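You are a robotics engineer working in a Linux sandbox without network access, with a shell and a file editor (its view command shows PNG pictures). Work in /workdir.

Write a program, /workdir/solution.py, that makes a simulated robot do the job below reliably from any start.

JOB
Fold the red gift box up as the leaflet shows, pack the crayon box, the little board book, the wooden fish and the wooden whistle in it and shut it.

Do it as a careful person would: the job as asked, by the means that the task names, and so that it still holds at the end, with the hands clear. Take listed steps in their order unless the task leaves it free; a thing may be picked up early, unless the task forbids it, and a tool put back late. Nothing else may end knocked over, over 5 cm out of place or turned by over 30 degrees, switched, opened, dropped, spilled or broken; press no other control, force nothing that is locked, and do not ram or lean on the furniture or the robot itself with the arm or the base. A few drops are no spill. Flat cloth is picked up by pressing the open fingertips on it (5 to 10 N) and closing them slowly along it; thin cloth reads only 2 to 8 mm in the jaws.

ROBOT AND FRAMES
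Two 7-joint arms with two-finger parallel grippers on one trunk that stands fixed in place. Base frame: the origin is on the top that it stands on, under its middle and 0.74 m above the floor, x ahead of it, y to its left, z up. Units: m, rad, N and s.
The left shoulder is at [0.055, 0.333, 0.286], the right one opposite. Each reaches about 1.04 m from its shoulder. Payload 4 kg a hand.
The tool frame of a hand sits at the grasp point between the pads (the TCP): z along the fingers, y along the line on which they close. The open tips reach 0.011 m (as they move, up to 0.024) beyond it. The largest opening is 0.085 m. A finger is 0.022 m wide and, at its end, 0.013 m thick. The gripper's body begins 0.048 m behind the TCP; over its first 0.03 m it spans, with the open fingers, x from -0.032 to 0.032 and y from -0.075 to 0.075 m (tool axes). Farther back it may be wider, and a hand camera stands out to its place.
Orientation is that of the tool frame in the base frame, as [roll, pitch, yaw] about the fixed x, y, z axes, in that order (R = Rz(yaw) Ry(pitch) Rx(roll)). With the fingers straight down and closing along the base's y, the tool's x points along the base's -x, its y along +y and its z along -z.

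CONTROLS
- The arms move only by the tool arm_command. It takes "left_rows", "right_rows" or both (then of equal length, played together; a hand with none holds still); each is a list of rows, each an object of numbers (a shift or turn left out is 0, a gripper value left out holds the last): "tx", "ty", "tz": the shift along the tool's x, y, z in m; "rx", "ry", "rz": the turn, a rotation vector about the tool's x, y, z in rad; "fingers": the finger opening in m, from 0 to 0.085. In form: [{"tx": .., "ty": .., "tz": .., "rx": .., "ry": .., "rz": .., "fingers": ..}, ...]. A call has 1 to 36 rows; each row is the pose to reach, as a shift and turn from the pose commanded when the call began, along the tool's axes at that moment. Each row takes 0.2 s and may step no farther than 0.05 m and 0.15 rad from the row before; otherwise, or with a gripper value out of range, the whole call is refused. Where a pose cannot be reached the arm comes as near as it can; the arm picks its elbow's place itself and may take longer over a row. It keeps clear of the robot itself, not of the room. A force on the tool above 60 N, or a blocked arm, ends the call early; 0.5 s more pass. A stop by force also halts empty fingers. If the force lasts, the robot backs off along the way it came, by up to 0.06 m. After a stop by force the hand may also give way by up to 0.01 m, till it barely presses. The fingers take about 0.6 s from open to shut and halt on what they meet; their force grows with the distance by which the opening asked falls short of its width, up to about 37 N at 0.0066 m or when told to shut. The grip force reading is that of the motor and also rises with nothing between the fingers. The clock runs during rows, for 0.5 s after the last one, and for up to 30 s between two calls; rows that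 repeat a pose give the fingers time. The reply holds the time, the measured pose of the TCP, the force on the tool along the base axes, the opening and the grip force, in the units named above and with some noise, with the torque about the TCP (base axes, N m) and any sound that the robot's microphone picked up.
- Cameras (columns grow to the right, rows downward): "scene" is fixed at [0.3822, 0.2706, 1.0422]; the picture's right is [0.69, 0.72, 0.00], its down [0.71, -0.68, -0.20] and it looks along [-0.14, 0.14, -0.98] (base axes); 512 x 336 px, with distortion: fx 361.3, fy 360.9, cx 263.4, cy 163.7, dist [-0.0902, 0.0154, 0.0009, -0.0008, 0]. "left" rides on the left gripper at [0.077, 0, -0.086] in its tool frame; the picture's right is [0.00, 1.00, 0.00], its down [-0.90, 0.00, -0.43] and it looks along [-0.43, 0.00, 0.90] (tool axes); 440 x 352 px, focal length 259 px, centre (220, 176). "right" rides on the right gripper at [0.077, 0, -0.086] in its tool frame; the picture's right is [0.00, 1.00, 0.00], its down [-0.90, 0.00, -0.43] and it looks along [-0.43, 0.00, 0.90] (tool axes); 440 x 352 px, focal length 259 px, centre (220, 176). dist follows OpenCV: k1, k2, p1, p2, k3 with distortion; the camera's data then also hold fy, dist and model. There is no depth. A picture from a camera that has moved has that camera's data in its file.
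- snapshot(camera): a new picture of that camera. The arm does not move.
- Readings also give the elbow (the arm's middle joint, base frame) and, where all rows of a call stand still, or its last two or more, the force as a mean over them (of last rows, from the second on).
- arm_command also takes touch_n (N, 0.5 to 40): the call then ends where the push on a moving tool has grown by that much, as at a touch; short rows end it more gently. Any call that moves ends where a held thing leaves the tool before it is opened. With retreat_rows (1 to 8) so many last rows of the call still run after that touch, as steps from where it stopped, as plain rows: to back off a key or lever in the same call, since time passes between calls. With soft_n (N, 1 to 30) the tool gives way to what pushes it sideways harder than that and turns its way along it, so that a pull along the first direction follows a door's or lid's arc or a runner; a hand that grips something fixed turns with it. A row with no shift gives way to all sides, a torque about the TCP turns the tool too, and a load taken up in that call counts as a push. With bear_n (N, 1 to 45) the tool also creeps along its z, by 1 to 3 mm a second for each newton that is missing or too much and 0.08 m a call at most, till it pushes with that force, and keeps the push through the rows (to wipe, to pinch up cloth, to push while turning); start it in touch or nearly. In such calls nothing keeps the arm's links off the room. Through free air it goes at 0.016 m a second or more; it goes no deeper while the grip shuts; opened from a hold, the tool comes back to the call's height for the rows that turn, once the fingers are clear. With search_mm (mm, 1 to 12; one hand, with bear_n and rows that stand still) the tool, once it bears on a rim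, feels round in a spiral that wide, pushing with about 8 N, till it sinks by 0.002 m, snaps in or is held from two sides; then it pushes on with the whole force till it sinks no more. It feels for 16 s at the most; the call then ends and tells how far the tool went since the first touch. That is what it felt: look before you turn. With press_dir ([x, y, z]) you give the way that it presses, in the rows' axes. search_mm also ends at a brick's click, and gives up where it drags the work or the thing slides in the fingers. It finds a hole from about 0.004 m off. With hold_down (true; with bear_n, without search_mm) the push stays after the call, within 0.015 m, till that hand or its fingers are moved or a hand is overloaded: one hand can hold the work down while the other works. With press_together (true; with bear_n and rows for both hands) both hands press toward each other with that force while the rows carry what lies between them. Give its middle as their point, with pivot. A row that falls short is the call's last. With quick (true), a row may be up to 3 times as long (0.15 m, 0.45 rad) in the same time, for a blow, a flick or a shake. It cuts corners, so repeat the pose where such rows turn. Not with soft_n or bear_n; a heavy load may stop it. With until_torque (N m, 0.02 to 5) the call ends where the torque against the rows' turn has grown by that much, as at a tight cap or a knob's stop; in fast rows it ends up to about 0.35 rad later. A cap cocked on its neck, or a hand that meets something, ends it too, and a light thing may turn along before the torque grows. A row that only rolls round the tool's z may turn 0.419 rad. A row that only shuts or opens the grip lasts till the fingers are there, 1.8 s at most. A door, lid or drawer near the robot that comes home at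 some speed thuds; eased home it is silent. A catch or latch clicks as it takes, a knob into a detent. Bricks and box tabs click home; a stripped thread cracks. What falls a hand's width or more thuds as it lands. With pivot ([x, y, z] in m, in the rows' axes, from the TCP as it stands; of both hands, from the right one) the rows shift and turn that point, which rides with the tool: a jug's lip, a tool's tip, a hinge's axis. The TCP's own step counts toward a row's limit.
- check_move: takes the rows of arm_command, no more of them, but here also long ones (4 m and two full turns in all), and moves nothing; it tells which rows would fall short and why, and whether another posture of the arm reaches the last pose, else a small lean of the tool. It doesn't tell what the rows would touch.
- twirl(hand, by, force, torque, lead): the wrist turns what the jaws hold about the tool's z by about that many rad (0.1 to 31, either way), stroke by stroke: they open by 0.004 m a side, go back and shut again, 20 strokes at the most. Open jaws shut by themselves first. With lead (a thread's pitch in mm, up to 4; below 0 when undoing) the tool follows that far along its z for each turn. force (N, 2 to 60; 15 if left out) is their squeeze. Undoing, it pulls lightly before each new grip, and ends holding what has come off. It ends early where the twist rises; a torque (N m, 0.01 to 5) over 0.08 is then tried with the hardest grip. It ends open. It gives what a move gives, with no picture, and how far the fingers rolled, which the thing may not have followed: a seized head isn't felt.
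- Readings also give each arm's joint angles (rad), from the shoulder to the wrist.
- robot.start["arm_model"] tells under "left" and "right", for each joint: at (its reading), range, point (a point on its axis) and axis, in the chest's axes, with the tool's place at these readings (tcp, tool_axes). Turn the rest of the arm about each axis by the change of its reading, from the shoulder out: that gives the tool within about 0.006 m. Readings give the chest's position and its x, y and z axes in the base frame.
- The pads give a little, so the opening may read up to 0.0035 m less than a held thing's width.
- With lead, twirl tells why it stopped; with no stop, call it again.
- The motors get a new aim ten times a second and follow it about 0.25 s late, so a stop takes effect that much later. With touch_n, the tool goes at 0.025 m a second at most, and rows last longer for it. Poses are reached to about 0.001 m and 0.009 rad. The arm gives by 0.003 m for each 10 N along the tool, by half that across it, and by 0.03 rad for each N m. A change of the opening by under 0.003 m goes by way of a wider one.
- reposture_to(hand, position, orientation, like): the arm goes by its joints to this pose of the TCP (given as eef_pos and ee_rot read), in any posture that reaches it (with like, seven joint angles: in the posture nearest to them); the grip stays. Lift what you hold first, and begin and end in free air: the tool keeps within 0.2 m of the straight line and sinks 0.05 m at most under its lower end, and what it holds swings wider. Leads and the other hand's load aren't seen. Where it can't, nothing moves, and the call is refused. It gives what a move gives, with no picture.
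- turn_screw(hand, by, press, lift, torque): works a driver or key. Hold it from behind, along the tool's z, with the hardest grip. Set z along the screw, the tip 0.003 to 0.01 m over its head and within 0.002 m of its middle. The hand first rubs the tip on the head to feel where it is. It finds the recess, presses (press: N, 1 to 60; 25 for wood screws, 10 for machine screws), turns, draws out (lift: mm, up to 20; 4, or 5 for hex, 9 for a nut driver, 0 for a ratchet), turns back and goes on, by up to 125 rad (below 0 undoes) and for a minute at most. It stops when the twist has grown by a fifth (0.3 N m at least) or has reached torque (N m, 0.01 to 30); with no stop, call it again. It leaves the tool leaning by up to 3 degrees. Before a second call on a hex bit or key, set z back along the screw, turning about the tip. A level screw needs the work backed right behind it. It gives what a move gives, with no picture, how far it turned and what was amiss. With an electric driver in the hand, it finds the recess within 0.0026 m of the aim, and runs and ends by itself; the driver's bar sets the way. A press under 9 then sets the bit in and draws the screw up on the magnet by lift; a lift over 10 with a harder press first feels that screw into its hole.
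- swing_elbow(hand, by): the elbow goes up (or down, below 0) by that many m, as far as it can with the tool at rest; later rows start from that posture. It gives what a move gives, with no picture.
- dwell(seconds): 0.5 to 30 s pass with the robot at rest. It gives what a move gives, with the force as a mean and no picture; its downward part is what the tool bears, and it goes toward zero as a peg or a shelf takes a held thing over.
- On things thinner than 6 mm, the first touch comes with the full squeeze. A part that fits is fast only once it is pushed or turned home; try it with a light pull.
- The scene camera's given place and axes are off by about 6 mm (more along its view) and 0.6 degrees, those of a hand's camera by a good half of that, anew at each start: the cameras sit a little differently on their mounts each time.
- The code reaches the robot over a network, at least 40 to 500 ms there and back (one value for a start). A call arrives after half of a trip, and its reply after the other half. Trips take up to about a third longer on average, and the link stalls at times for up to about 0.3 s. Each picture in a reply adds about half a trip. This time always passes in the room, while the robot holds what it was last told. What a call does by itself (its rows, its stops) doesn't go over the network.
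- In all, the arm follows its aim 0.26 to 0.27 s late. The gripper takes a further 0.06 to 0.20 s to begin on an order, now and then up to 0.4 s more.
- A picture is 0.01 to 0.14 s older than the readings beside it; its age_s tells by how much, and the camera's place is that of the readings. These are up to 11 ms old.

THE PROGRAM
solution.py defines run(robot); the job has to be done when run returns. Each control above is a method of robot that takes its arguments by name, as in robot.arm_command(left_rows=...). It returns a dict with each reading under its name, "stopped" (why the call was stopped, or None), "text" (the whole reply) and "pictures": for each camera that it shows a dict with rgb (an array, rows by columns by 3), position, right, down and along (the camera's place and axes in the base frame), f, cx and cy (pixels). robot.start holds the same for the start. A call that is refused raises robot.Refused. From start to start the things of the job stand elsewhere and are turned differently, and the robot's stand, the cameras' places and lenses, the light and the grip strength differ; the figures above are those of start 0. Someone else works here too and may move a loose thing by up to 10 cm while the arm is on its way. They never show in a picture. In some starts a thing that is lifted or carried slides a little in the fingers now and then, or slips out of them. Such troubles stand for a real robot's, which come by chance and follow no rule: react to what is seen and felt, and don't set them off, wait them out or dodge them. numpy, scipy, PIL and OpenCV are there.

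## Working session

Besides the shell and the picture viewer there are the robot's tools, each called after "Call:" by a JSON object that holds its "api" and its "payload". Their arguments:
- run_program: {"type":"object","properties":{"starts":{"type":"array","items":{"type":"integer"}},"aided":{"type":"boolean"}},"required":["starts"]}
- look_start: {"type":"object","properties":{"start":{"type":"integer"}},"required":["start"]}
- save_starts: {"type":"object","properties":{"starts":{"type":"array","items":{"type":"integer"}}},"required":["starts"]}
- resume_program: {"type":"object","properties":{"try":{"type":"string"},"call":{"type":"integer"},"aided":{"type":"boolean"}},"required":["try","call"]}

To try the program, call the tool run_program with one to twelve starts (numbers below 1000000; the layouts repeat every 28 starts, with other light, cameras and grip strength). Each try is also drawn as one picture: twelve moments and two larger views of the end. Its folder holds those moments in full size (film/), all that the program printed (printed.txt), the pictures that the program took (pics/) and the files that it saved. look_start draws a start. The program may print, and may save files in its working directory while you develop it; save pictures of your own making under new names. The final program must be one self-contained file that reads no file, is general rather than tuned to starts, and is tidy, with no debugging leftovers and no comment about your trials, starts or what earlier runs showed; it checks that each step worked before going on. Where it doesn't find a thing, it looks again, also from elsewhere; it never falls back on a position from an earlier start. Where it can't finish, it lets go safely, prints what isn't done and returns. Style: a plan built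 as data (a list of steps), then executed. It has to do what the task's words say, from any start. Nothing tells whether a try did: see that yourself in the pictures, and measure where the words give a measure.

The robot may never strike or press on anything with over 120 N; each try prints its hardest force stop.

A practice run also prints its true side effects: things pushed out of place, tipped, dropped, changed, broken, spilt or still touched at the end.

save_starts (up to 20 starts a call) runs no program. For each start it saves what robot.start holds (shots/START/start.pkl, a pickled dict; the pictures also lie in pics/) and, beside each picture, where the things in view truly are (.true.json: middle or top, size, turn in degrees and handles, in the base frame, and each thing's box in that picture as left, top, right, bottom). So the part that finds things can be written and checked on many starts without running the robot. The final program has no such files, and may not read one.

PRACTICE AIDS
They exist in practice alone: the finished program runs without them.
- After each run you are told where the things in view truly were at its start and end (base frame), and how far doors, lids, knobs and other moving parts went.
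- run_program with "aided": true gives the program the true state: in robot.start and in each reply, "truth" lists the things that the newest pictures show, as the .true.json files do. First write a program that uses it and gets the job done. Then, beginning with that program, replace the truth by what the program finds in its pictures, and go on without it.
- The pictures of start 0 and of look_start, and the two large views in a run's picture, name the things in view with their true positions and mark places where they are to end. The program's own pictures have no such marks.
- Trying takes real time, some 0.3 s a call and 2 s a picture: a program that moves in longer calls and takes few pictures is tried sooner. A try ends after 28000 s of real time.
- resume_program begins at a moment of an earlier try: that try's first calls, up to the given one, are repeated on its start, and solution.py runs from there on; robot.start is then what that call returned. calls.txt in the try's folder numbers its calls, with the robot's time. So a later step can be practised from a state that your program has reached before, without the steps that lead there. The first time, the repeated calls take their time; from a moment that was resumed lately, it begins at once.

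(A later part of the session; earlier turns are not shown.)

Call:
{"api": "run_program", "payload": {"starts": [24,0,6,5,14,26], "aided": true}}

```text
start 24: the program ran to its end; ended at 1743 s after 599 calls; force stops 0; side effects: none; picture: runs/062_start24/film.png
truly, at the start (base frame, m): red gift box middle [0.237, -0.106, 0.002], turned 101.0 degrees; crayon box middle [0.267, 0.136, 0.009], turned -35.0 degrees; red gift box inside top [0.234, -0.107, 0.003], turned 101.0 degrees; little board book middle [0.087, 0.101, 0.009], turned -121.0 degrees; wooden fish middle [0.274, 0.302, 0.009], turned 110.0 degrees; wooden whistle middle [-0.005, 0.179, 0.009], turned -171.0 degrees; red gift box front wall middle [0.324, -0.089, 0.002], turned to 0.0 degrees (shut 90.0, open 0.0); red gift box left front ear middle [0.347, -0.207, 0.002], turned to -0.0 degrees (shut 90.0, open 0.0); red gift box right front ear middle [0.299, 0.03, 0.002], turned to -0.0 degrees (shut 90.0, open 0.0); red gift box left outer wall middle [0.263, -0.231, 0.002], turned to -0.0 degrees (shut 90.0, open 0.0); red gift box left wall top middle [0.269, -0.264, 0.002], turned to 0.0 degrees (shut 90.0, open 0.0); red gift box right outer wall middle [0.212, 0.02, 0.002], turned to -0.0 degrees (shut 90.0, open 0.0); red gift box left inner wall middle [0.276, -0.295, 0.002], turned to 0.0 degrees (shut 90.0, open 0.0); red gift box right wall top middle [0.206, 0.052, 0.002], turned to -0.0 degrees (shut 90.0, open 0.0); red gift box back wall middle [0.151, -0.123, 0.002], turned to -0.0 degrees (shut 90.0, open 0.0); red gift box right inner wall middle [0.199, 0.083, 0.002], turned to 0.0 degrees (shut 90.0, open 0.0)
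truly, at the end (base frame, m): red gift box middle [0.257, 0.088, 0.002], turned -75.0 degrees; crayon box middle [0.248, 0.139, 0.012], turned 15.0 degrees; red gift box inside top [0.261, 0.089, 0.003], turned -75.0 degrees; little board book middle [0.109, 0.048, 0.009], turned -125.0 degrees; wooden fish middle [0.292, 0.037, 0.012], turned 18.0 degrees; wooden whistle middle [0.235, 0.055, 0.012], turned 105.0 degrees; red gift box left wall top middle [0.233, 0.18, 0.061], turned to 82.0 degrees (shut 90.0, open 0.0); red gift box lid middle [0.257, 0.088, 0.058], turned to 91.0 degrees (shut 90.0, open 0.0); red gift box left lid wing middle [0.236, 0.169, 0.037], turned to 98.2 degrees (shut 90.0, open 0.0); red gift box left inner wall middle [0.234, 0.176, 0.032], turned to 97.2 degrees (shut 90.0, open 0.0); red gift box left outer wall middle [0.232, 0.183, 0.031], turned to 89.6 degrees (shut 90.0, open 0.0); red gift box back wall middle [0.314, 0.103, 0.031], turned to 91.3 degrees (shut 90.0, open 0.0); red gift box front wall middle [0.2, 0.073, 0.031], turned to 89.1 degrees (shut 90.0, open 0.0); red gift box tuck flap middle [0.203, 0.074, 0.03], turned to 88.6 degrees (shut 90.0, open 0.0); red gift box right wall top middle [0.281, -0.004, 0.061], turned to 81.1 degrees (shut 90.0, open 0.0); red gift box right lid wing middle [0.278, 0.008, 0.037], turned to 102.1 degrees (shut 90.0, open 0.0)
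truly, parts that move: red gift box front wall turns from 90 (shut) to 0 (open) degrees: 0 at the start, 0 to 143.8 on the way, 89.1 at the end; red gift box left front ear turns from 90 (shut) to 0 (open) degrees: -0 at the start, -21.1 to 151.1 on the way, 89.5 at the end; red gift box right front ear turns from 90 (shut) to 0 (open) degrees: -0 at the start, -21.1 to 154.6 on the way, 89.5 at the end; red gift box left outer wall turns from 90 (shut) to 0 (open) degrees: -0 at the start, -0.1 to 90.4 on the way, 89.6 at the end; red gift box left wall top turns from 90 (shut) to 0 (open) degrees: 0 at the start, 0 to 92.1 on the way, 82 at the end; red gift box right outer wall turns from 90 (shut) to 0 (open) degrees: -0 at the start, -1 to 90.4 on the way, 89.6 at the end; red gift box left inner wall turns from 90 (shut) to 0 (open) degrees: 0 at the start, 0 to 108.6 on the way, 97.2 at the end; red gift box right wall top turns from 90 (shut) to 0 (open) degrees: -0 at the start, -0.7 to 93.6 on the way, 81.1 at the end
Could not pack the board book: the fingers met something on their way down

start 0: the program ran to its end; ended at 2087 s after 794 calls; force stops 0; side effects: none; picture: runs/062_start0/film.png
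truly, at the start (base frame, m): red gift box middle [0.251, 0.256, 0.002], turned 70.0 degrees; crayon box middle [0.234, 0.566, 0.009], turned -124.0 degrees; red gift box inside top [0.247, 0.257, 0.003], turned 70.0 degrees; little board book middle [0.336, 0.578, 0.009], turned 30.0 degrees; wooden fish middle [0.36, 0.793, 0.009], turned 17.0 degrees; wooden whistle middle [0.139, 0.643, 0.009], turned -100.0 degrees; red gift box left front ear middle [0.292, 0.113, 0.002], turned to -0.0 degrees (shut 90.0, open 0.0); red gift box front wall middle [0.334, 0.227, 0.002], turned to 0.0 degrees (shut 90.0, open 0.0); red gift box left outer wall middle [0.208, 0.135, 0.002], turned to -0.0 degrees (shut 90.0, open 0.0); red gift box left wall top middle [0.197, 0.105, 0.002], turned to 0.0 degrees (shut 90.0, open 0.0); red gift box right front ear middle [0.373, 0.341, 0.002], turned to -0.0 degrees (shut 90.0, open 0.0); red gift box left inner wall middle [0.186, 0.074, 0.002], turned to 0.0 degrees (shut 90.0, open 0.0); red gift box right outer wall middle [0.294, 0.377, 0.002], turned to -0.0 degrees (shut 90.0, open 0.0); red gift box left back ear middle [0.128, 0.171, 0.002], turned to 0.0 degrees (shut 90.0, open 0.0); red gift box right inner wall middle [0.315, 0.438, 0.002], turned to 0.0 degrees (shut 90.0, open 0.0); red gift box back wall middle [0.167, 0.286, 0.002], turned to -0.0 degrees (shut 90.0, open 0.0)
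truly, at the end (base frame, m): red gift box middle [0.32, 0.006, 0.002], turned 118.0 degrees; crayon box middle [0.34, -0.039, 0.012], turned -152.0 degrees; red gift box inside top [0.316, 0.004, 0.003], turned 118.0 degrees; little board book middle [0.302, 0.004, 0.012], turned 28.0 degrees; wooden fish middle [0.281, 0.051, 0.012], turned 22.0 degrees; wooden whistle middle [0.347, 0.055, 0.013], turned 118.0 degrees; red gift box tuck flap middle [0.264, -0.024, 0.201], turned to 0.5 degrees (shut 90.0, open 0.0); red gift box left lid wing middle [0.317, -0.119, 0.119], turned to 1.1 degrees (shut 90.0, open 0.0); red gift box lid middle [0.265, -0.024, 0.118], turned to 0.0 degrees (shut 90.0, open 0.0); red gift box left wall top middle [0.365, -0.078, 0.061], turned to 88.9 degrees (shut 90.0, open 0.0); red gift box left outer wall middle [0.366, -0.081, 0.031], turned to 89.5 degrees (shut 90.0, open 0.0); red gift box left inner wall middle [0.363, -0.075, 0.032], turned to 90.4 degrees (shut 90.0, open 0.0); red gift box front wall middle [0.371, 0.033, 0.031], turned to 91.3 degrees (shut 90.0, open 0.0); red gift box back wall middle [0.267, -0.023, 0.031], turned to 88.6 degrees (shut 90.0, open 0.0); red gift box right lid wing middle [0.214, 0.072, 0.119], turned to 1.0 degrees (shut 90.0, open 0.0); red gift box right wall top middle [0.275, 0.09, 0.061], turned to 82.0 degrees (shut 90.0, open 0.0)
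truly, parts that move: red gift box left front ear turns from 90 (shut) to 0 (open) degrees: -0 at the start, -19.6 to 150.5 on the way, 89.5 at the end; red gift box front wall turns from 90 (shut) to 0 (open) degrees: 0 at the start, 0 to 143.3 on the way, 91.3 at the end; red gift box left outer wall turns from 90 (shut) to 0 (open) degrees: -0 at the start, -0 to 90.4 on the way, 89.5 at the end; red gift box left wall top turns from 90 (shut) to 0 (open) degrees: 0 at the start, 0 to 88.9 on the way, 88.9 at the end; red gift box right front ear turns from 90 (shut) to 0 (open) degrees: -0 at the start, -8.1 to 150.5 on the way, 89.5 at the end; red gift box left inner wall turns from 90 (shut) to 0 (open) degrees: 0 at the start, 0 to 105.7 on the way, 90.4 at the end; red gift box right outer wall turns from 90 (shut) to 0 (open) degrees: -0 at the start, -1.7 to 90.4 on the way, 89.6 at the end; red gift box left back ear turns from 90 (shut) to 0 (open) degrees: 0 at the start, -29.6 to 151.3 on the way, 89.5 at the end
Could not pack the wooden fish: the left hand was stopped: stopped in row 15 (left hand): the held thing left the tool; the commanded pose is now the measured one
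Could not pack the wooden whistle: the wooden whistle lies in the way of the lid's flaps
Could not pack the wooden whistle: the wooden whistle lies in the way of the lid's flaps
Could not pack the wooden whistle: the wooden whistle lies in the way of the lid's flaps
Could not pack the wooden whistle: the wooden whistle lies in the way of the lid's flaps
FAILED at 10 pack the wooden whistle

start 6: the program ran to its end; ended at 964 s after 336 calls; force stops 0; side effects: gift crayons on the floor; picture: runs/062_start6/film.png
truly, at the start (base frame, m): red gift box middle [0.205, -0.218, 0.002], turned 78.0 degrees; crayon box middle [0.389, -0.652, 0.009], turned -117.0 degrees; red gift box inside top [0.201, -0.217, 0.003], turned 78.0 degrees; little board book middle [0.393, -0.259, 0.009], turned -123.0 degrees; wooden fish middle [0.509, -0.441, 0.009], turned -134.0 degrees; wooden whistle middle [0.378, -0.405, 0.009], turned -130.0 degrees; gift box leaflet middle [0.422, -0.011, 0.133], turned -51.0 degrees; red gift box right front ear middle [0.314, -0.117, 0.002], turned to -0.0 degrees (shut 90.0, open 0.0); red gift box right inner wall middle [0.243, -0.029, 0.002], turned to 0.0 degrees (shut 90.0, open 0.0); red gift box right outer wall middle [0.23, -0.093, 0.002], turned to -0.0 degrees (shut 90.0, open 0.0); red gift box left front ear middle [0.266, -0.354, 0.002], turned to -0.0 degrees (shut 90.0, open 0.0); red gift box front wall middle [0.291, -0.236, 0.002], turned to 0.0 degrees (shut 90.0, open 0.0); red gift box left inner wall middle [0.166, -0.407, 0.002], turned to 0.0 degrees (shut 90.0, open 0.0)
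truly, at the end (base frame, m): red gift box middle [0.267, -0.487, 0.002], turned 115.0 degrees; crayon box middle [0.491, -0.735, -0.731], turned -131.0 degrees; red gift box inside top [0.264, -0.489, 0.003], turned 115.0 degrees; little board book middle [0.469, -0.286, 0.009], turned -78.0 degrees; wooden fish middle [0.514, -0.44, 0.009], turned -132.0 degrees; wooden whistle middle [0.468, -0.425, 0.009], turned -72.0 degrees; red gift box tuck flap middle [0.212, -0.513, 0.201], turned to 0.7 degrees (shut 90.0, open 0.0); red gift box left lid wing middle [0.259, -0.611, 0.119], turned to 1.4 degrees (shut 90.0, open 0.0); red gift box lid middle [0.213, -0.512, 0.118], turned to -0.8 degrees (shut 90.0, open 0.0); red gift box left wall top middle [0.307, -0.573, 0.061], turned to 81.1 degrees (shut 90.0, open 0.0); red gift box right lid wing middle [0.164, -0.416, 0.119], turned to -11.4 degrees (shut 90.0, open 0.0); red gift box left inner wall middle [0.306, -0.57, 0.033], turned to 98.1 degrees (shut 90.0, open 0.0); pillar middle [-0.311, 0.276, 0.083], turned -45.0 degrees; red gift box left outer wall middle [0.309, -0.576, 0.031], turned to 89.6 degrees (shut 90.0, open 0.0); red gift box front wall middle [0.321, -0.462, 0.031], turned to 89.7 degrees (shut 90.0, open 0.0); red gift box back wall middle [0.214, -0.512, 0.031], turned to 90.1 degrees (shut 90.0, open 0.0)
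truly, parts that move: red gift box right front ear turns from 90 (shut) to 0 (open) degrees: -0 at the start, -20.7 to 153.2 on the way, 89.5 at the end; red gift box right inner wall turns from 90 (shut) to 0 (open) degrees: 0 at the start, 0 to 107.2 on the way, 99.1 at the end; red gift box right outer wall turns from 90 (shut) to 0 (open) degrees: -0 at the start, -1.1 to 90.4 on the way, 89.6 at the end; red gift box left front ear turns from 90 (shut) to 0 (open) degrees: -0 at the start, -20.7 to 147.9 on the way, 89.5 at the end; red gift box front wall turns from 90 (shut) to 0 (open) degrees: 0 at the start, 0 to 143.7 on the way, 89.7 at the end; red gift box left inner wall turns from 90 (shut) to 0 (open) degrees: 0 at the start, 0 to 99.3 on the way, 98.1 at the end; red gift box right wall top turns from 90 (shut) to 0 (open) degrees: 0 at the start, -0.4 to 93.2 on the way, 80.1 at the end; red gift box right back ear turns from 90 (shut) to 0 (open) degrees: 0 at the start, -23 to 148.9 on the way, 89.5 at the end
Looking at the table: no free way for the right hand
Looking at the table: no free way for the left hand
Looking at the table: no free way for the left hand
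Could not pack the crayon box: the crayon box was not found
Could not pack the crayon box: no free way for the left hand
Could not pack the crayon box: no free way for the left hand
Could not pack the crayon box: no free way for the left hand
FAILED at 7 pack the crayon box

start 5: the program ran to its end; ended at 1677 s after 587 calls; force stops 0; side effects: none; picture: runs/062_start5/film.png
truly, at the start (base frame, m): red gift box middle [0.292, 0.297, 0.002], turned -45.0 degrees; crayon box middle [0.399, 0.678, 0.009], turned 111.0 degrees; red gift box inside top [0.294, 0.3, 0.003], turned -45.0 degrees; little board book middle [0.162, 0.756, 0.009], turned -134.0 degrees; wooden fish middle [0.285, 0.665, 0.009], turned 116.0 degrees; wooden whistle middle [0.386, 0.795, 0.009], turned 112.0 degrees; red gift box right front ear middle [0.316, 0.15, 0.002], turned to -0.0 degrees (shut 90.0, open 0.0); red gift box right inner wall middle [0.429, 0.161, 0.002], turned to 0.0 degrees (shut 90.0, open 0.0); red gift box right wall top middle [0.406, 0.184, 0.002], turned to 0.0 degrees (shut 90.0, open 0.0); red gift box right outer wall middle [0.383, 0.207, 0.002], turned to -0.0 degrees (shut 90.0, open 0.0); red gift box right back ear middle [0.439, 0.274, 0.002], turned to 0.0 degrees (shut 90.0, open 0.0); red gift box front wall middle [0.23, 0.234, 0.002], turned to 0.0 degrees (shut 90.0, open 0.0); red gift box back wall middle [0.354, 0.36, 0.002], turned to -0.0 degrees (shut 90.0, open 0.0); red gift box right lid wing middle [0.493, 0.346, 0.002], turned to 0.0 degrees (shut 90.0, open 0.0); red gift box left lid wing middle [0.338, 0.499, 0.002], turned to 0.0 degrees (shut 90.0, open 0.0)
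truly, at the end (base frame, m): red gift box middle [0.27, 0.097, 0.002], turned -80.0 degrees; crayon box middle [0.267, 0.149, 0.012], turned -170.0 degrees; red gift box inside top [0.274, 0.098, 0.003], turned -80.0 degrees; little board book middle [0.292, 0.097, 0.012], turned -80.0 degrees; wooden fish middle [0.3, 0.045, 0.012], turned -169.0 degrees; wooden whistle middle [0.246, 0.066, 0.012], turned 99.0 degrees; red gift box left wall top middle [0.254, 0.191, 0.061], turned to 81.4 degrees (shut 90.0, open 0.0); red gift box lid middle [0.27, 0.097, 0.058], turned to 91.0 degrees (shut 90.0, open 0.0); red gift box left lid wing middle [0.256, 0.18, 0.037], turned to 97.3 degrees (shut 90.0, open 0.0); red gift box left inner wall middle [0.254, 0.187, 0.033], turned to 97.8 degrees (shut 90.0, open 0.0); red gift box left outer wall middle [0.253, 0.194, 0.031], turned to 89.6 degrees (shut 90.0, open 0.0); red gift box left front ear middle [0.221, 0.185, 0.03], turned to 89.5 degrees (shut 90.0, open 0.0); red gift box left back ear middle [0.285, 0.196, 0.029], turned to 89.5 degrees (shut 90.0, open 0.0); red gift box front wall middle [0.212, 0.087, 0.031], turned to 89.1 degrees (shut 90.0, open 0.0); red gift box tuck flap middle [0.215, 0.087, 0.03], turned to 88.6 degrees (shut 90.0, open 0.0); red gift box back wall middle [0.328, 0.107, 0.031], turned to 91.3 degrees (shut 90.0, open 0.0)
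truly, parts that move: red gift box right front ear turns from 90 (shut) to 0 (open) degrees: -0 at the start, -22.2 to 151.3 on the way, 89.5 at the end; red gift box right inner wall turns from 90 (shut) to 0 (open) degrees: 0 at the start, 0 to 108.4 on the way, 95.9 at the end; red gift box right wall top turns from 90 (shut) to 0 (open) degrees: 0 at the start, -0.7 to 98.6 on the way, 83.3 at the end; red gift box right outer wall turns from 90 (shut) to 0 (open) degrees: -0 at the start, -1.5 to 90.4 on the way, 89.6 at the end; red gift box right back ear turns from 90 (shut) to 0 (open) degrees: 0 at the start, -41.1 to 151.6 on the way, 89.5 at the end; red gift box front wall turns from 90 (shut) to 0 (open) degrees: 0 at the start, 0 to 144.2 on the way, 89.1 at the end; red gift box back wall turns from 90 (shut) to 0 (open) degrees: -0 at the start, -0 to 151.1 on the way, 91.3 at the end; red gift box right lid wing turns from 90 (shut) to 0 (open) degrees: 0 at the start, -0.2 to 169.4 on the way, 96.9 at the end

start 14: the program ran to its end; ended at 2164 s after 719 calls; force stops 1, the hardest at 60 N; side effects: none; picture: runs/062_start14/film.png
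truly, at the start (base frame, m): red gift box middle [0.156, -0.137, 0.002], turned -117.0 degrees; crayon box middle [0.015, 0.178, 0.009], turned -2.0 degrees; red gift box inside top [0.159, -0.139, 0.003], turned -117.0 degrees; little board book middle [0.301, 0.404, 0.009], turned -129.0 degrees; wooden fish middle [0.144, 0.236, 0.009], turned 68.0 degrees; wooden whistle middle [0.163, 0.343, 0.009], turned -71.0 degrees; red gift box left inner wall middle [0.245, 0.034, 0.002], turned to 0.0 degrees (shut 90.0, open 0.0); red gift box left back ear middle [0.289, -0.07, 0.002], turned to 0.0 degrees (shut 90.0, open 0.0); red gift box left wall top middle [0.23, 0.005, 0.002], turned to 0.0 degrees (shut 90.0, open 0.0); red gift box left lid wing middle [0.363, -0.122, 0.002], turned to 0.0 degrees (shut 90.0, open 0.0); red gift box left outer wall middle [0.215, -0.024, 0.002], turned to -0.0 degrees (shut 90.0, open 0.0); red gift box left front ear middle [0.134, 0.01, 0.002], turned to -0.0 degrees (shut 90.0, open 0.0); red gift box back wall middle [0.234, -0.178, 0.002], turned to -0.0 degrees (shut 90.0, open 0.0); red gift box lid middle [0.311, -0.218, 0.002], turned to -0.0 degrees (shut 90.0, open 0.0); red gift box tuck flap middle [0.385, -0.257, 0.002], turned to -0.0 degrees (shut 90.0, open 0.0); red gift box front wall middle [0.077, -0.097, 0.002], turned to 0.0 degrees (shut 90.0, open 0.0)
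truly, at the end (base frame, m): little board book middle [0.269, 0.043, 0.012], turned 95.0 degrees; wooden fish middle [0.219, 0.038, 0.012], turned 96.0 degrees; wooden whistle middle [0.163, 0.343, 0.009], turned -71.0 degrees; red gift box tuck flap middle [0.278, 0.004, 0.201], turned to 0.4 degrees (shut 90.0, open 0.0); red gift box front wall middle [0.267, 0.123, 0.031], turned to 90.3 degrees (shut 90.0, open 0.0); red gift box right wall top middle [0.178, 0.055, 0.061], turned to 81.2 degrees (shut 90.0, open 0.0); red gift box right lid wing middle [0.17, -0.005, 0.119], turned to 1.3 degrees (shut 90.0, open 0.0); red gift box lid middle [0.278, 0.005, 0.118], turned to -0.8 degrees (shut 90.0, open 0.0); red gift box right inner wall middle [0.182, 0.056, 0.033], turned to 98.0 degrees (shut 90.0, open 0.0); red gift box right outer wall middle [0.174, 0.055, 0.031], turned to 89.6 degrees (shut 90.0, open 0.0); red gift box left wall top middle [0.367, 0.073, 0.061], turned to 81.5 degrees (shut 90.0, open 0.0); red gift box left lid wing middle [0.386, 0.015, 0.119], turned to 1.4 degrees (shut 90.0, open 0.0); red gift box left outer wall middle [0.371, 0.073, 0.031], turned to 89.6 degrees (shut 90.0, open 0.0); red gift box back wall middle [0.278, 0.005, 0.031], turned to 90.2 degrees (shut 90.0, open 0.0)
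truly, parts that move: red gift box left inner wall turns from 90 (shut) to 0 (open) degrees: 0 at the start, -0.1 to 106.7 on the way, 97.7 at the end; red gift box left back ear turns from 90 (shut) to 0 (open) degrees: 0 at the start, -27.8 to 149.9 on the way, 89.5 at the end; red gift box left wall top turns from 90 (shut) to 0 (open) degrees: 0 at the start, -0.1 to 92.1 on the way, 81.5 at the end; red gift box left lid wing turns from 90 (shut) to 0 (open) degrees: 0 at the start, 0 to 4.2 on the way, 1.4 at the end; red gift box left outer wall turns from 90 (shut) to 0 (open) degrees: -0 at the start, -0 to 90.4 on the way, 89.6 at the end; red gift box left front ear turns from 90 (shut) to 0 (open) degrees: -0 at the start, -12.4 to 151.8 on the way, 89.5 at the end; red gift box back wall turns from 90 (shut) to 0 (open) degrees: -0 at the start, -0 to 147.8 on the way, 90.2 at the end; red gift box lid turns from 90 (shut) to 0 (open) degrees: -0 at the start, -1.1 to 13.1 on the way, -0.8 at the end
Could not raise the front wall: the right hand was stopped: stopped in row 9 (left hand): the force on the tool passed its limit at 60 N (the readings are from after the stop); the commanded pose is now the measured one
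Could not pack the wooden whistle: the wooden whistle lies out of the hands' reach
Could not pack the wooden whistle: the wooden whistle lies out of the hands' reach
Could not pack the wooden whistle: the wooden whistle lies out of the hands' reach
Could not pack the wooden whistle: the wooden whistle lies out of the hands' reach
FAILED at 10 pack the wooden whistle

start 26: the program ran to its end; ended at 1374 s after 455 calls; force stops 3, the hardest at 62 N; side effects: none; picture: runs/062_start26/film.png
truly, at the start (base frame, m): red gift box middle [0.162, 0.135, 0.002], turned 28.0 degrees; crayon box middle [0.026, -0.121, 0.009], turned 143.0 degrees; red gift box inside top [0.16, 0.139, 0.003], turned 28.0 degrees; little board book middle [0.229, -0.079, 0.009], turned 5.0 degrees; wooden fish middle [0.287, -0.307, 0.009], turned -19.0 degrees; wooden whistle middle [0.323, -0.016, 0.009], turned -135.0 degrees; gift box leaflet middle [0.492, 0.083, 0.133], turned -90.0 degrees; red gift box right inner wall middle [0.333, 0.225, 0.002], turned to 0.0 degrees (shut 90.0, open 0.0); red gift box right wall top middle [0.304, 0.21, 0.002], turned to 0.0 degrees (shut 90.0, open 0.0); red gift box right front ear middle [0.309, 0.114, 0.002], turned to -0.0 degrees (shut 90.0, open 0.0); red gift box right outer wall middle [0.275, 0.195, 0.002], turned to -0.0 degrees (shut 90.0, open 0.0); red gift box right back ear middle [0.228, 0.269, 0.002], turned to 0.0 degrees (shut 90.0, open 0.0); red gift box front wall middle [0.203, 0.057, 0.002], turned to 0.0 degrees (shut 90.0, open 0.0); red gift box right lid wing middle [0.176, 0.342, 0.002], turned to 0.0 degrees (shut 90.0, open 0.0); red gift box back wall middle [0.12, 0.214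, 0.002], turned to -0.0 degrees (shut 90.0, open 0.0); red gift box lid middle [0.08, 0.291, 0.002], turned to -0.0 degrees (shut 90.0, open 0.0)
truly, at the end (base frame, m): red gift box middle [0.351, 0.418, 0.002], turned -93.0 degrees; crayon box middle [0.026, -0.121, 0.009], turned 143.0 degrees; red gift box inside top [0.355, 0.418, 0.003], turned -93.0 degrees; little board book middle [0.229, -0.079, 0.009], turned 5.0 degrees; wooden fish middle [0.287, -0.307, 0.009], turned -19.0 degrees; wooden whistle middle [0.323, -0.016, 0.009], turned -135.0 degrees; red gift box right wall top middle [0.346, 0.323, 0.061], turned to 80.9 degrees (shut 90.0, open 0.0); red gift box left lid wing middle [0.416, 0.523, 0.119], turned to -10.8 degrees (shut 90.0, open 0.0); red gift box right lid wing middle [0.4, 0.306, 0.119], turned to 1.2 degrees (shut 90.0, open 0.0); red gift box tuck flap middle [0.4, 0.415, 0.201], turned to 0.6 degrees (shut 90.0, open 0.0); red gift box right inner wall middle [0.347, 0.326, 0.033], turned to 98.3 degrees (shut 90.0, open 0.0); red gift box right outer wall middle [0.346, 0.319, 0.031], turned to 89.6 degrees (shut 90.0, open 0.0); red gift box front wall middle [0.293, 0.421, 0.031], turned to 90.2 degrees (shut 90.0, open 0.0); red gift box left inner wall middle [0.36, 0.575, 0.075], turned to -3.1 degrees (shut 90.0, open 0.0); red gift box lid middle [0.406, 0.415, 0.118], turned to 3.6 degrees (shut 90.0, open 0.0); red gift box left wall top middle [0.359, 0.556, 0.049], turned to 8.2 degrees (shut 90.0, open 0.0)
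truly, parts that move: red gift box right inner wall turns from 90 (shut) to 0 (open) degrees: 0 at the start, 0 to 109.6 on the way, 98.3 at the end; red gift box right wall top turns from 90 (shut) to 0 (open) degrees: 0 at the start, 0 to 88.7 on the way, 80.9 at the end; red gift box right front ear turns from 90 (shut) to 0 (open) degrees: -0 at the start, -20.1 to 156.6 on the way, 89.5 at the end; red gift box right outer wall turns from 90 (shut) to 0 (open) degrees: -0 at the start, -0 to 90.4 on the way, 89.6 at the end; red gift box right back ear turns from 90 (shut) to 0 (open) degrees: 0 at the start, -27.7 to 149.7 on the way, 89.5 at the end; red gift box front wall turns from 90 (shut) to 0 (open) degrees: 0 at the start, 0 to 143.5 on the way, 90.2 at the end; red gift box right lid wing turns from 90 (shut) to 0 (open) degrees: 0 at the start, 0 to 1.5 on the way, 1.2 at the end; red gift box back wall turns from 90 (shut) to 0 (open) degrees: -0 at the start, -0.3 to 147.4 on the way, 90.2 at the end
Could not raise the back wall: the card did not stay folded
Could not roll the left wall over its ears and lock it: the left hand was stopped: stopped in row 3 (left hand): the force on the tool passed its limit at 62 N (the readings are from after the stop); the commanded pose is now the measured one
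Could not roll the left wall over its ears and lock it: the left hand was stopped: stopped in row 4 (left hand): the force on the tool passed its limit at 61 N (the readings are from after the stop); the commanded pose is now the measured one
Could not roll the left wall over its ears and lock it: the left hand was stopped: stopped in row 10 (left hand): the force on the tool passed its limit at 61 N (the readings are from after the stop); the commanded pose is now the measured one
Could not roll the left wall over its ears and lock it: the left hand was stopped: stopped in row 10 (left hand): the arm was blocked; the commanded pose is now the measured one
FAILED at 6 roll the left wall over its ears and lock it
```

```bash
cd /workdir && ./sm 6
```

```text
== 062_start0 0@38 1@72 2@109 3@154 4@197 5@253 6@307 7@349 8@372 9@437 10@794FAIL |  133 t 2087 cpu 280
   [395] SOUND heard: thud
   [549] PRINT Could not pack the wooden whistle: the wooden whistle lies in the way of the lid's flaps
   [626] PRINT Could not pack the wooden whistle: the wooden whistle lies in the way of the lid's flaps
   [709] PRINT Could not pack the wooden whistle: the wooden whistle lies in the way of the lid's flaps
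   [792] PRINT Could not pack the wooden whistle: the wooden whistle lies in the way of the lid's flaps
== 062_start14 0@37 1@101 2@137 3@178 4@220 5@277 6@339 7@368 8@390 9@421 10@719FAIL |  155 t 2164 cpu 385
   [71] STOP stopped in row 9 (left hand): the force on the tool passed its limit at 60 N (the readings are from after the 
   [71] PRINT Could not raise the front wall: the right hand was stopped: stopped in row 9 (left hand): the force on the tool passed its limit at 60 N (the readings are from after the stop); the commande
   [485] PRINT Could not pack the wooden whistle: the wooden whistle lies out of the hands' reach
   [564] PRINT Could not pack the wooden whistle: the wooden whistle lies out of the hands' reach
   [640] PRINT Could not pack the wooden whistle: the wooden whistle lies out of the hands' reach
   [719] PRINT Could not pack the wooden whistle: the wooden whistle lies out of the hands' reach
== 062_start24 0@33 1@65 2@102 3@141 4@181 5@235 6@289 7@311 8@345 9@364 10@431 11@477 12@520 13@566 14@599 |  105 t 1742 cpu 251
   [330] PRINT Could not pack the board book: the fingers met something on their way down
== 062_start26 0@35 1@78 2@159 3@198 4@237 5@299 6@455FAIL |  70 t 1374 cpu 247
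   [131] PRINT Could not raise the back wall: the card did not stay folded
   [335] STOP stopped in row 3 (left hand): the force on the tool passed its limit at 62 N (the readings are from after the 
   [335] PRINT Could not roll the left wall over its ears and lock it: the left hand was stopped: stopped in row 3 (left hand): the force on the tool passed its limit at 62 N (the readings are from after
   [379] STOP stopped in row 4 (left hand): the force on the tool passed its limit at 61 N (the readings are from after the 
   [379] PRINT Could not roll the left wall over its ears and lock it: the left hand was stopped: stopped in row 4 (left hand): the force on the tool passed its limit at 61 N (the readings are from after
   [408] STOP stopped in row 10 (left hand): the force on the tool passed its limit at 61 N (the readings are from after the
   [408] PRINT Could not roll the left wall over its ears and lock it: the left hand was stopped: stopped in row 10 (left hand): the force on the tool passed its limit at 61 N (the readings are from afte
   [451] STOP stopped in row 10 (left hand): the arm was blocked; the commanded pose is now the measured one
   [451] PRINT Could not roll the left wall over its ears and lock it: the left hand was stopped: stopped in row 10 (left hand): the arm was blocked; the commanded pose is now the measured one
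== 062_start5 0@34 1@87 2@121 3@163 4@204 5@261 6@314 7@351 8@372 9@409 10@431 11@472 12@512 13@553 14@587 |  100 t 1677 cpu 304
== 062_start6 0@36 1@70 2@116 3@152 4@189 5@237 6@288 7@336FAIL |  66 t 964 cpu 134
   [88] SOUND heard: thud
   [317] PRINT Looking at the table: no free way for the right hand
   [324] PRINT Looking at the table: no free way for the left hand
   [328] PRINT Looking at the table: no free way for the left hand
   [328] PRINT Could not pack the crayon box: the crayon box was not found
   [332] PRINT Could not pack the crayon box: no free way for the left hand
   [334] PRINT Could not pack the crayon box: no free way for the left hand
   [336] PRINT Could not pack the crayon box: no free way for the left hand
```

```bash
cd /workdir && ls && wc -l parts/* && cat sm lg
```

```text
__pycache__
aid.py
build.py
card.py
core.py
dev.py
ed.py
gift.py
harness.py
kin.py
lg
mock.py
offline.py
parts
pics
runs
shots
sm
solution.py
start0
strokes.py
t1.py
t2.py
t3.py
t4.py
t5.py
util.py
v
vt.py
  166 parts/1_geometry.py
   91 parts/2_card.py
   87 parts/3_arm.py
  153 parts/4_body.py
  178 parts/5_sight.py
   86 parts/6_room.py
  280 parts/7_strokes.py
  228 parts/8_planner.py
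  469 parts/9a_job.py
   48 parts/9b_plan.py
 1786 total
#!/usr/bin/env python
"""sm [n]: summary of newest n runs"""
import sys,glob,re
n=int(sys.argv[1]) if len(sys.argv)>1 else 1
for r in sorted(glob.glob('/workdir/runs/*'))[-n:]:
    try: L=open(r+'/log.txt').read().split('\n')
    except: print(r,'no log'); continue
    ends=[re.match(r'\[(\d+)\] END (\d+) (\w+)',l) for l in L]; ends=[e for e in ends if e]
    last=[l for l in L if ' END ' in l][-1:] or ['']
    print('==',r.split('/')[-1],' '.join(f'{e[2]}@{e[1]}'+('' if e[3]=='True' else 'FAIL') for e in ends),'|',last[0].split('pics')[-1], 'cpu',sum(int(re.search(r'cpu (\d+)',l)[1]) for l in L if ' END ' in l))
    for l in L:
        if re.search('PRINT|STOP|SHORT|FAILED|Error|SOUND.*(thud|crack)',l) and 'left the tool' not in l: print('  ',re.sub(' +',' ',l)[:200])
#!/bin/bash
# lg [n] : log of newest run(s)
d=$(ls -d /workdir/runs/* | tail -${1:-1})
for r in $d; do echo "== $r"; sed -e 's/err(u,v,yaw)/e/' -e 's/  */ /g' $r/log.txt | grep -v -E "${2:-zzzz}" | cut -c1-${W:-170}; done
```

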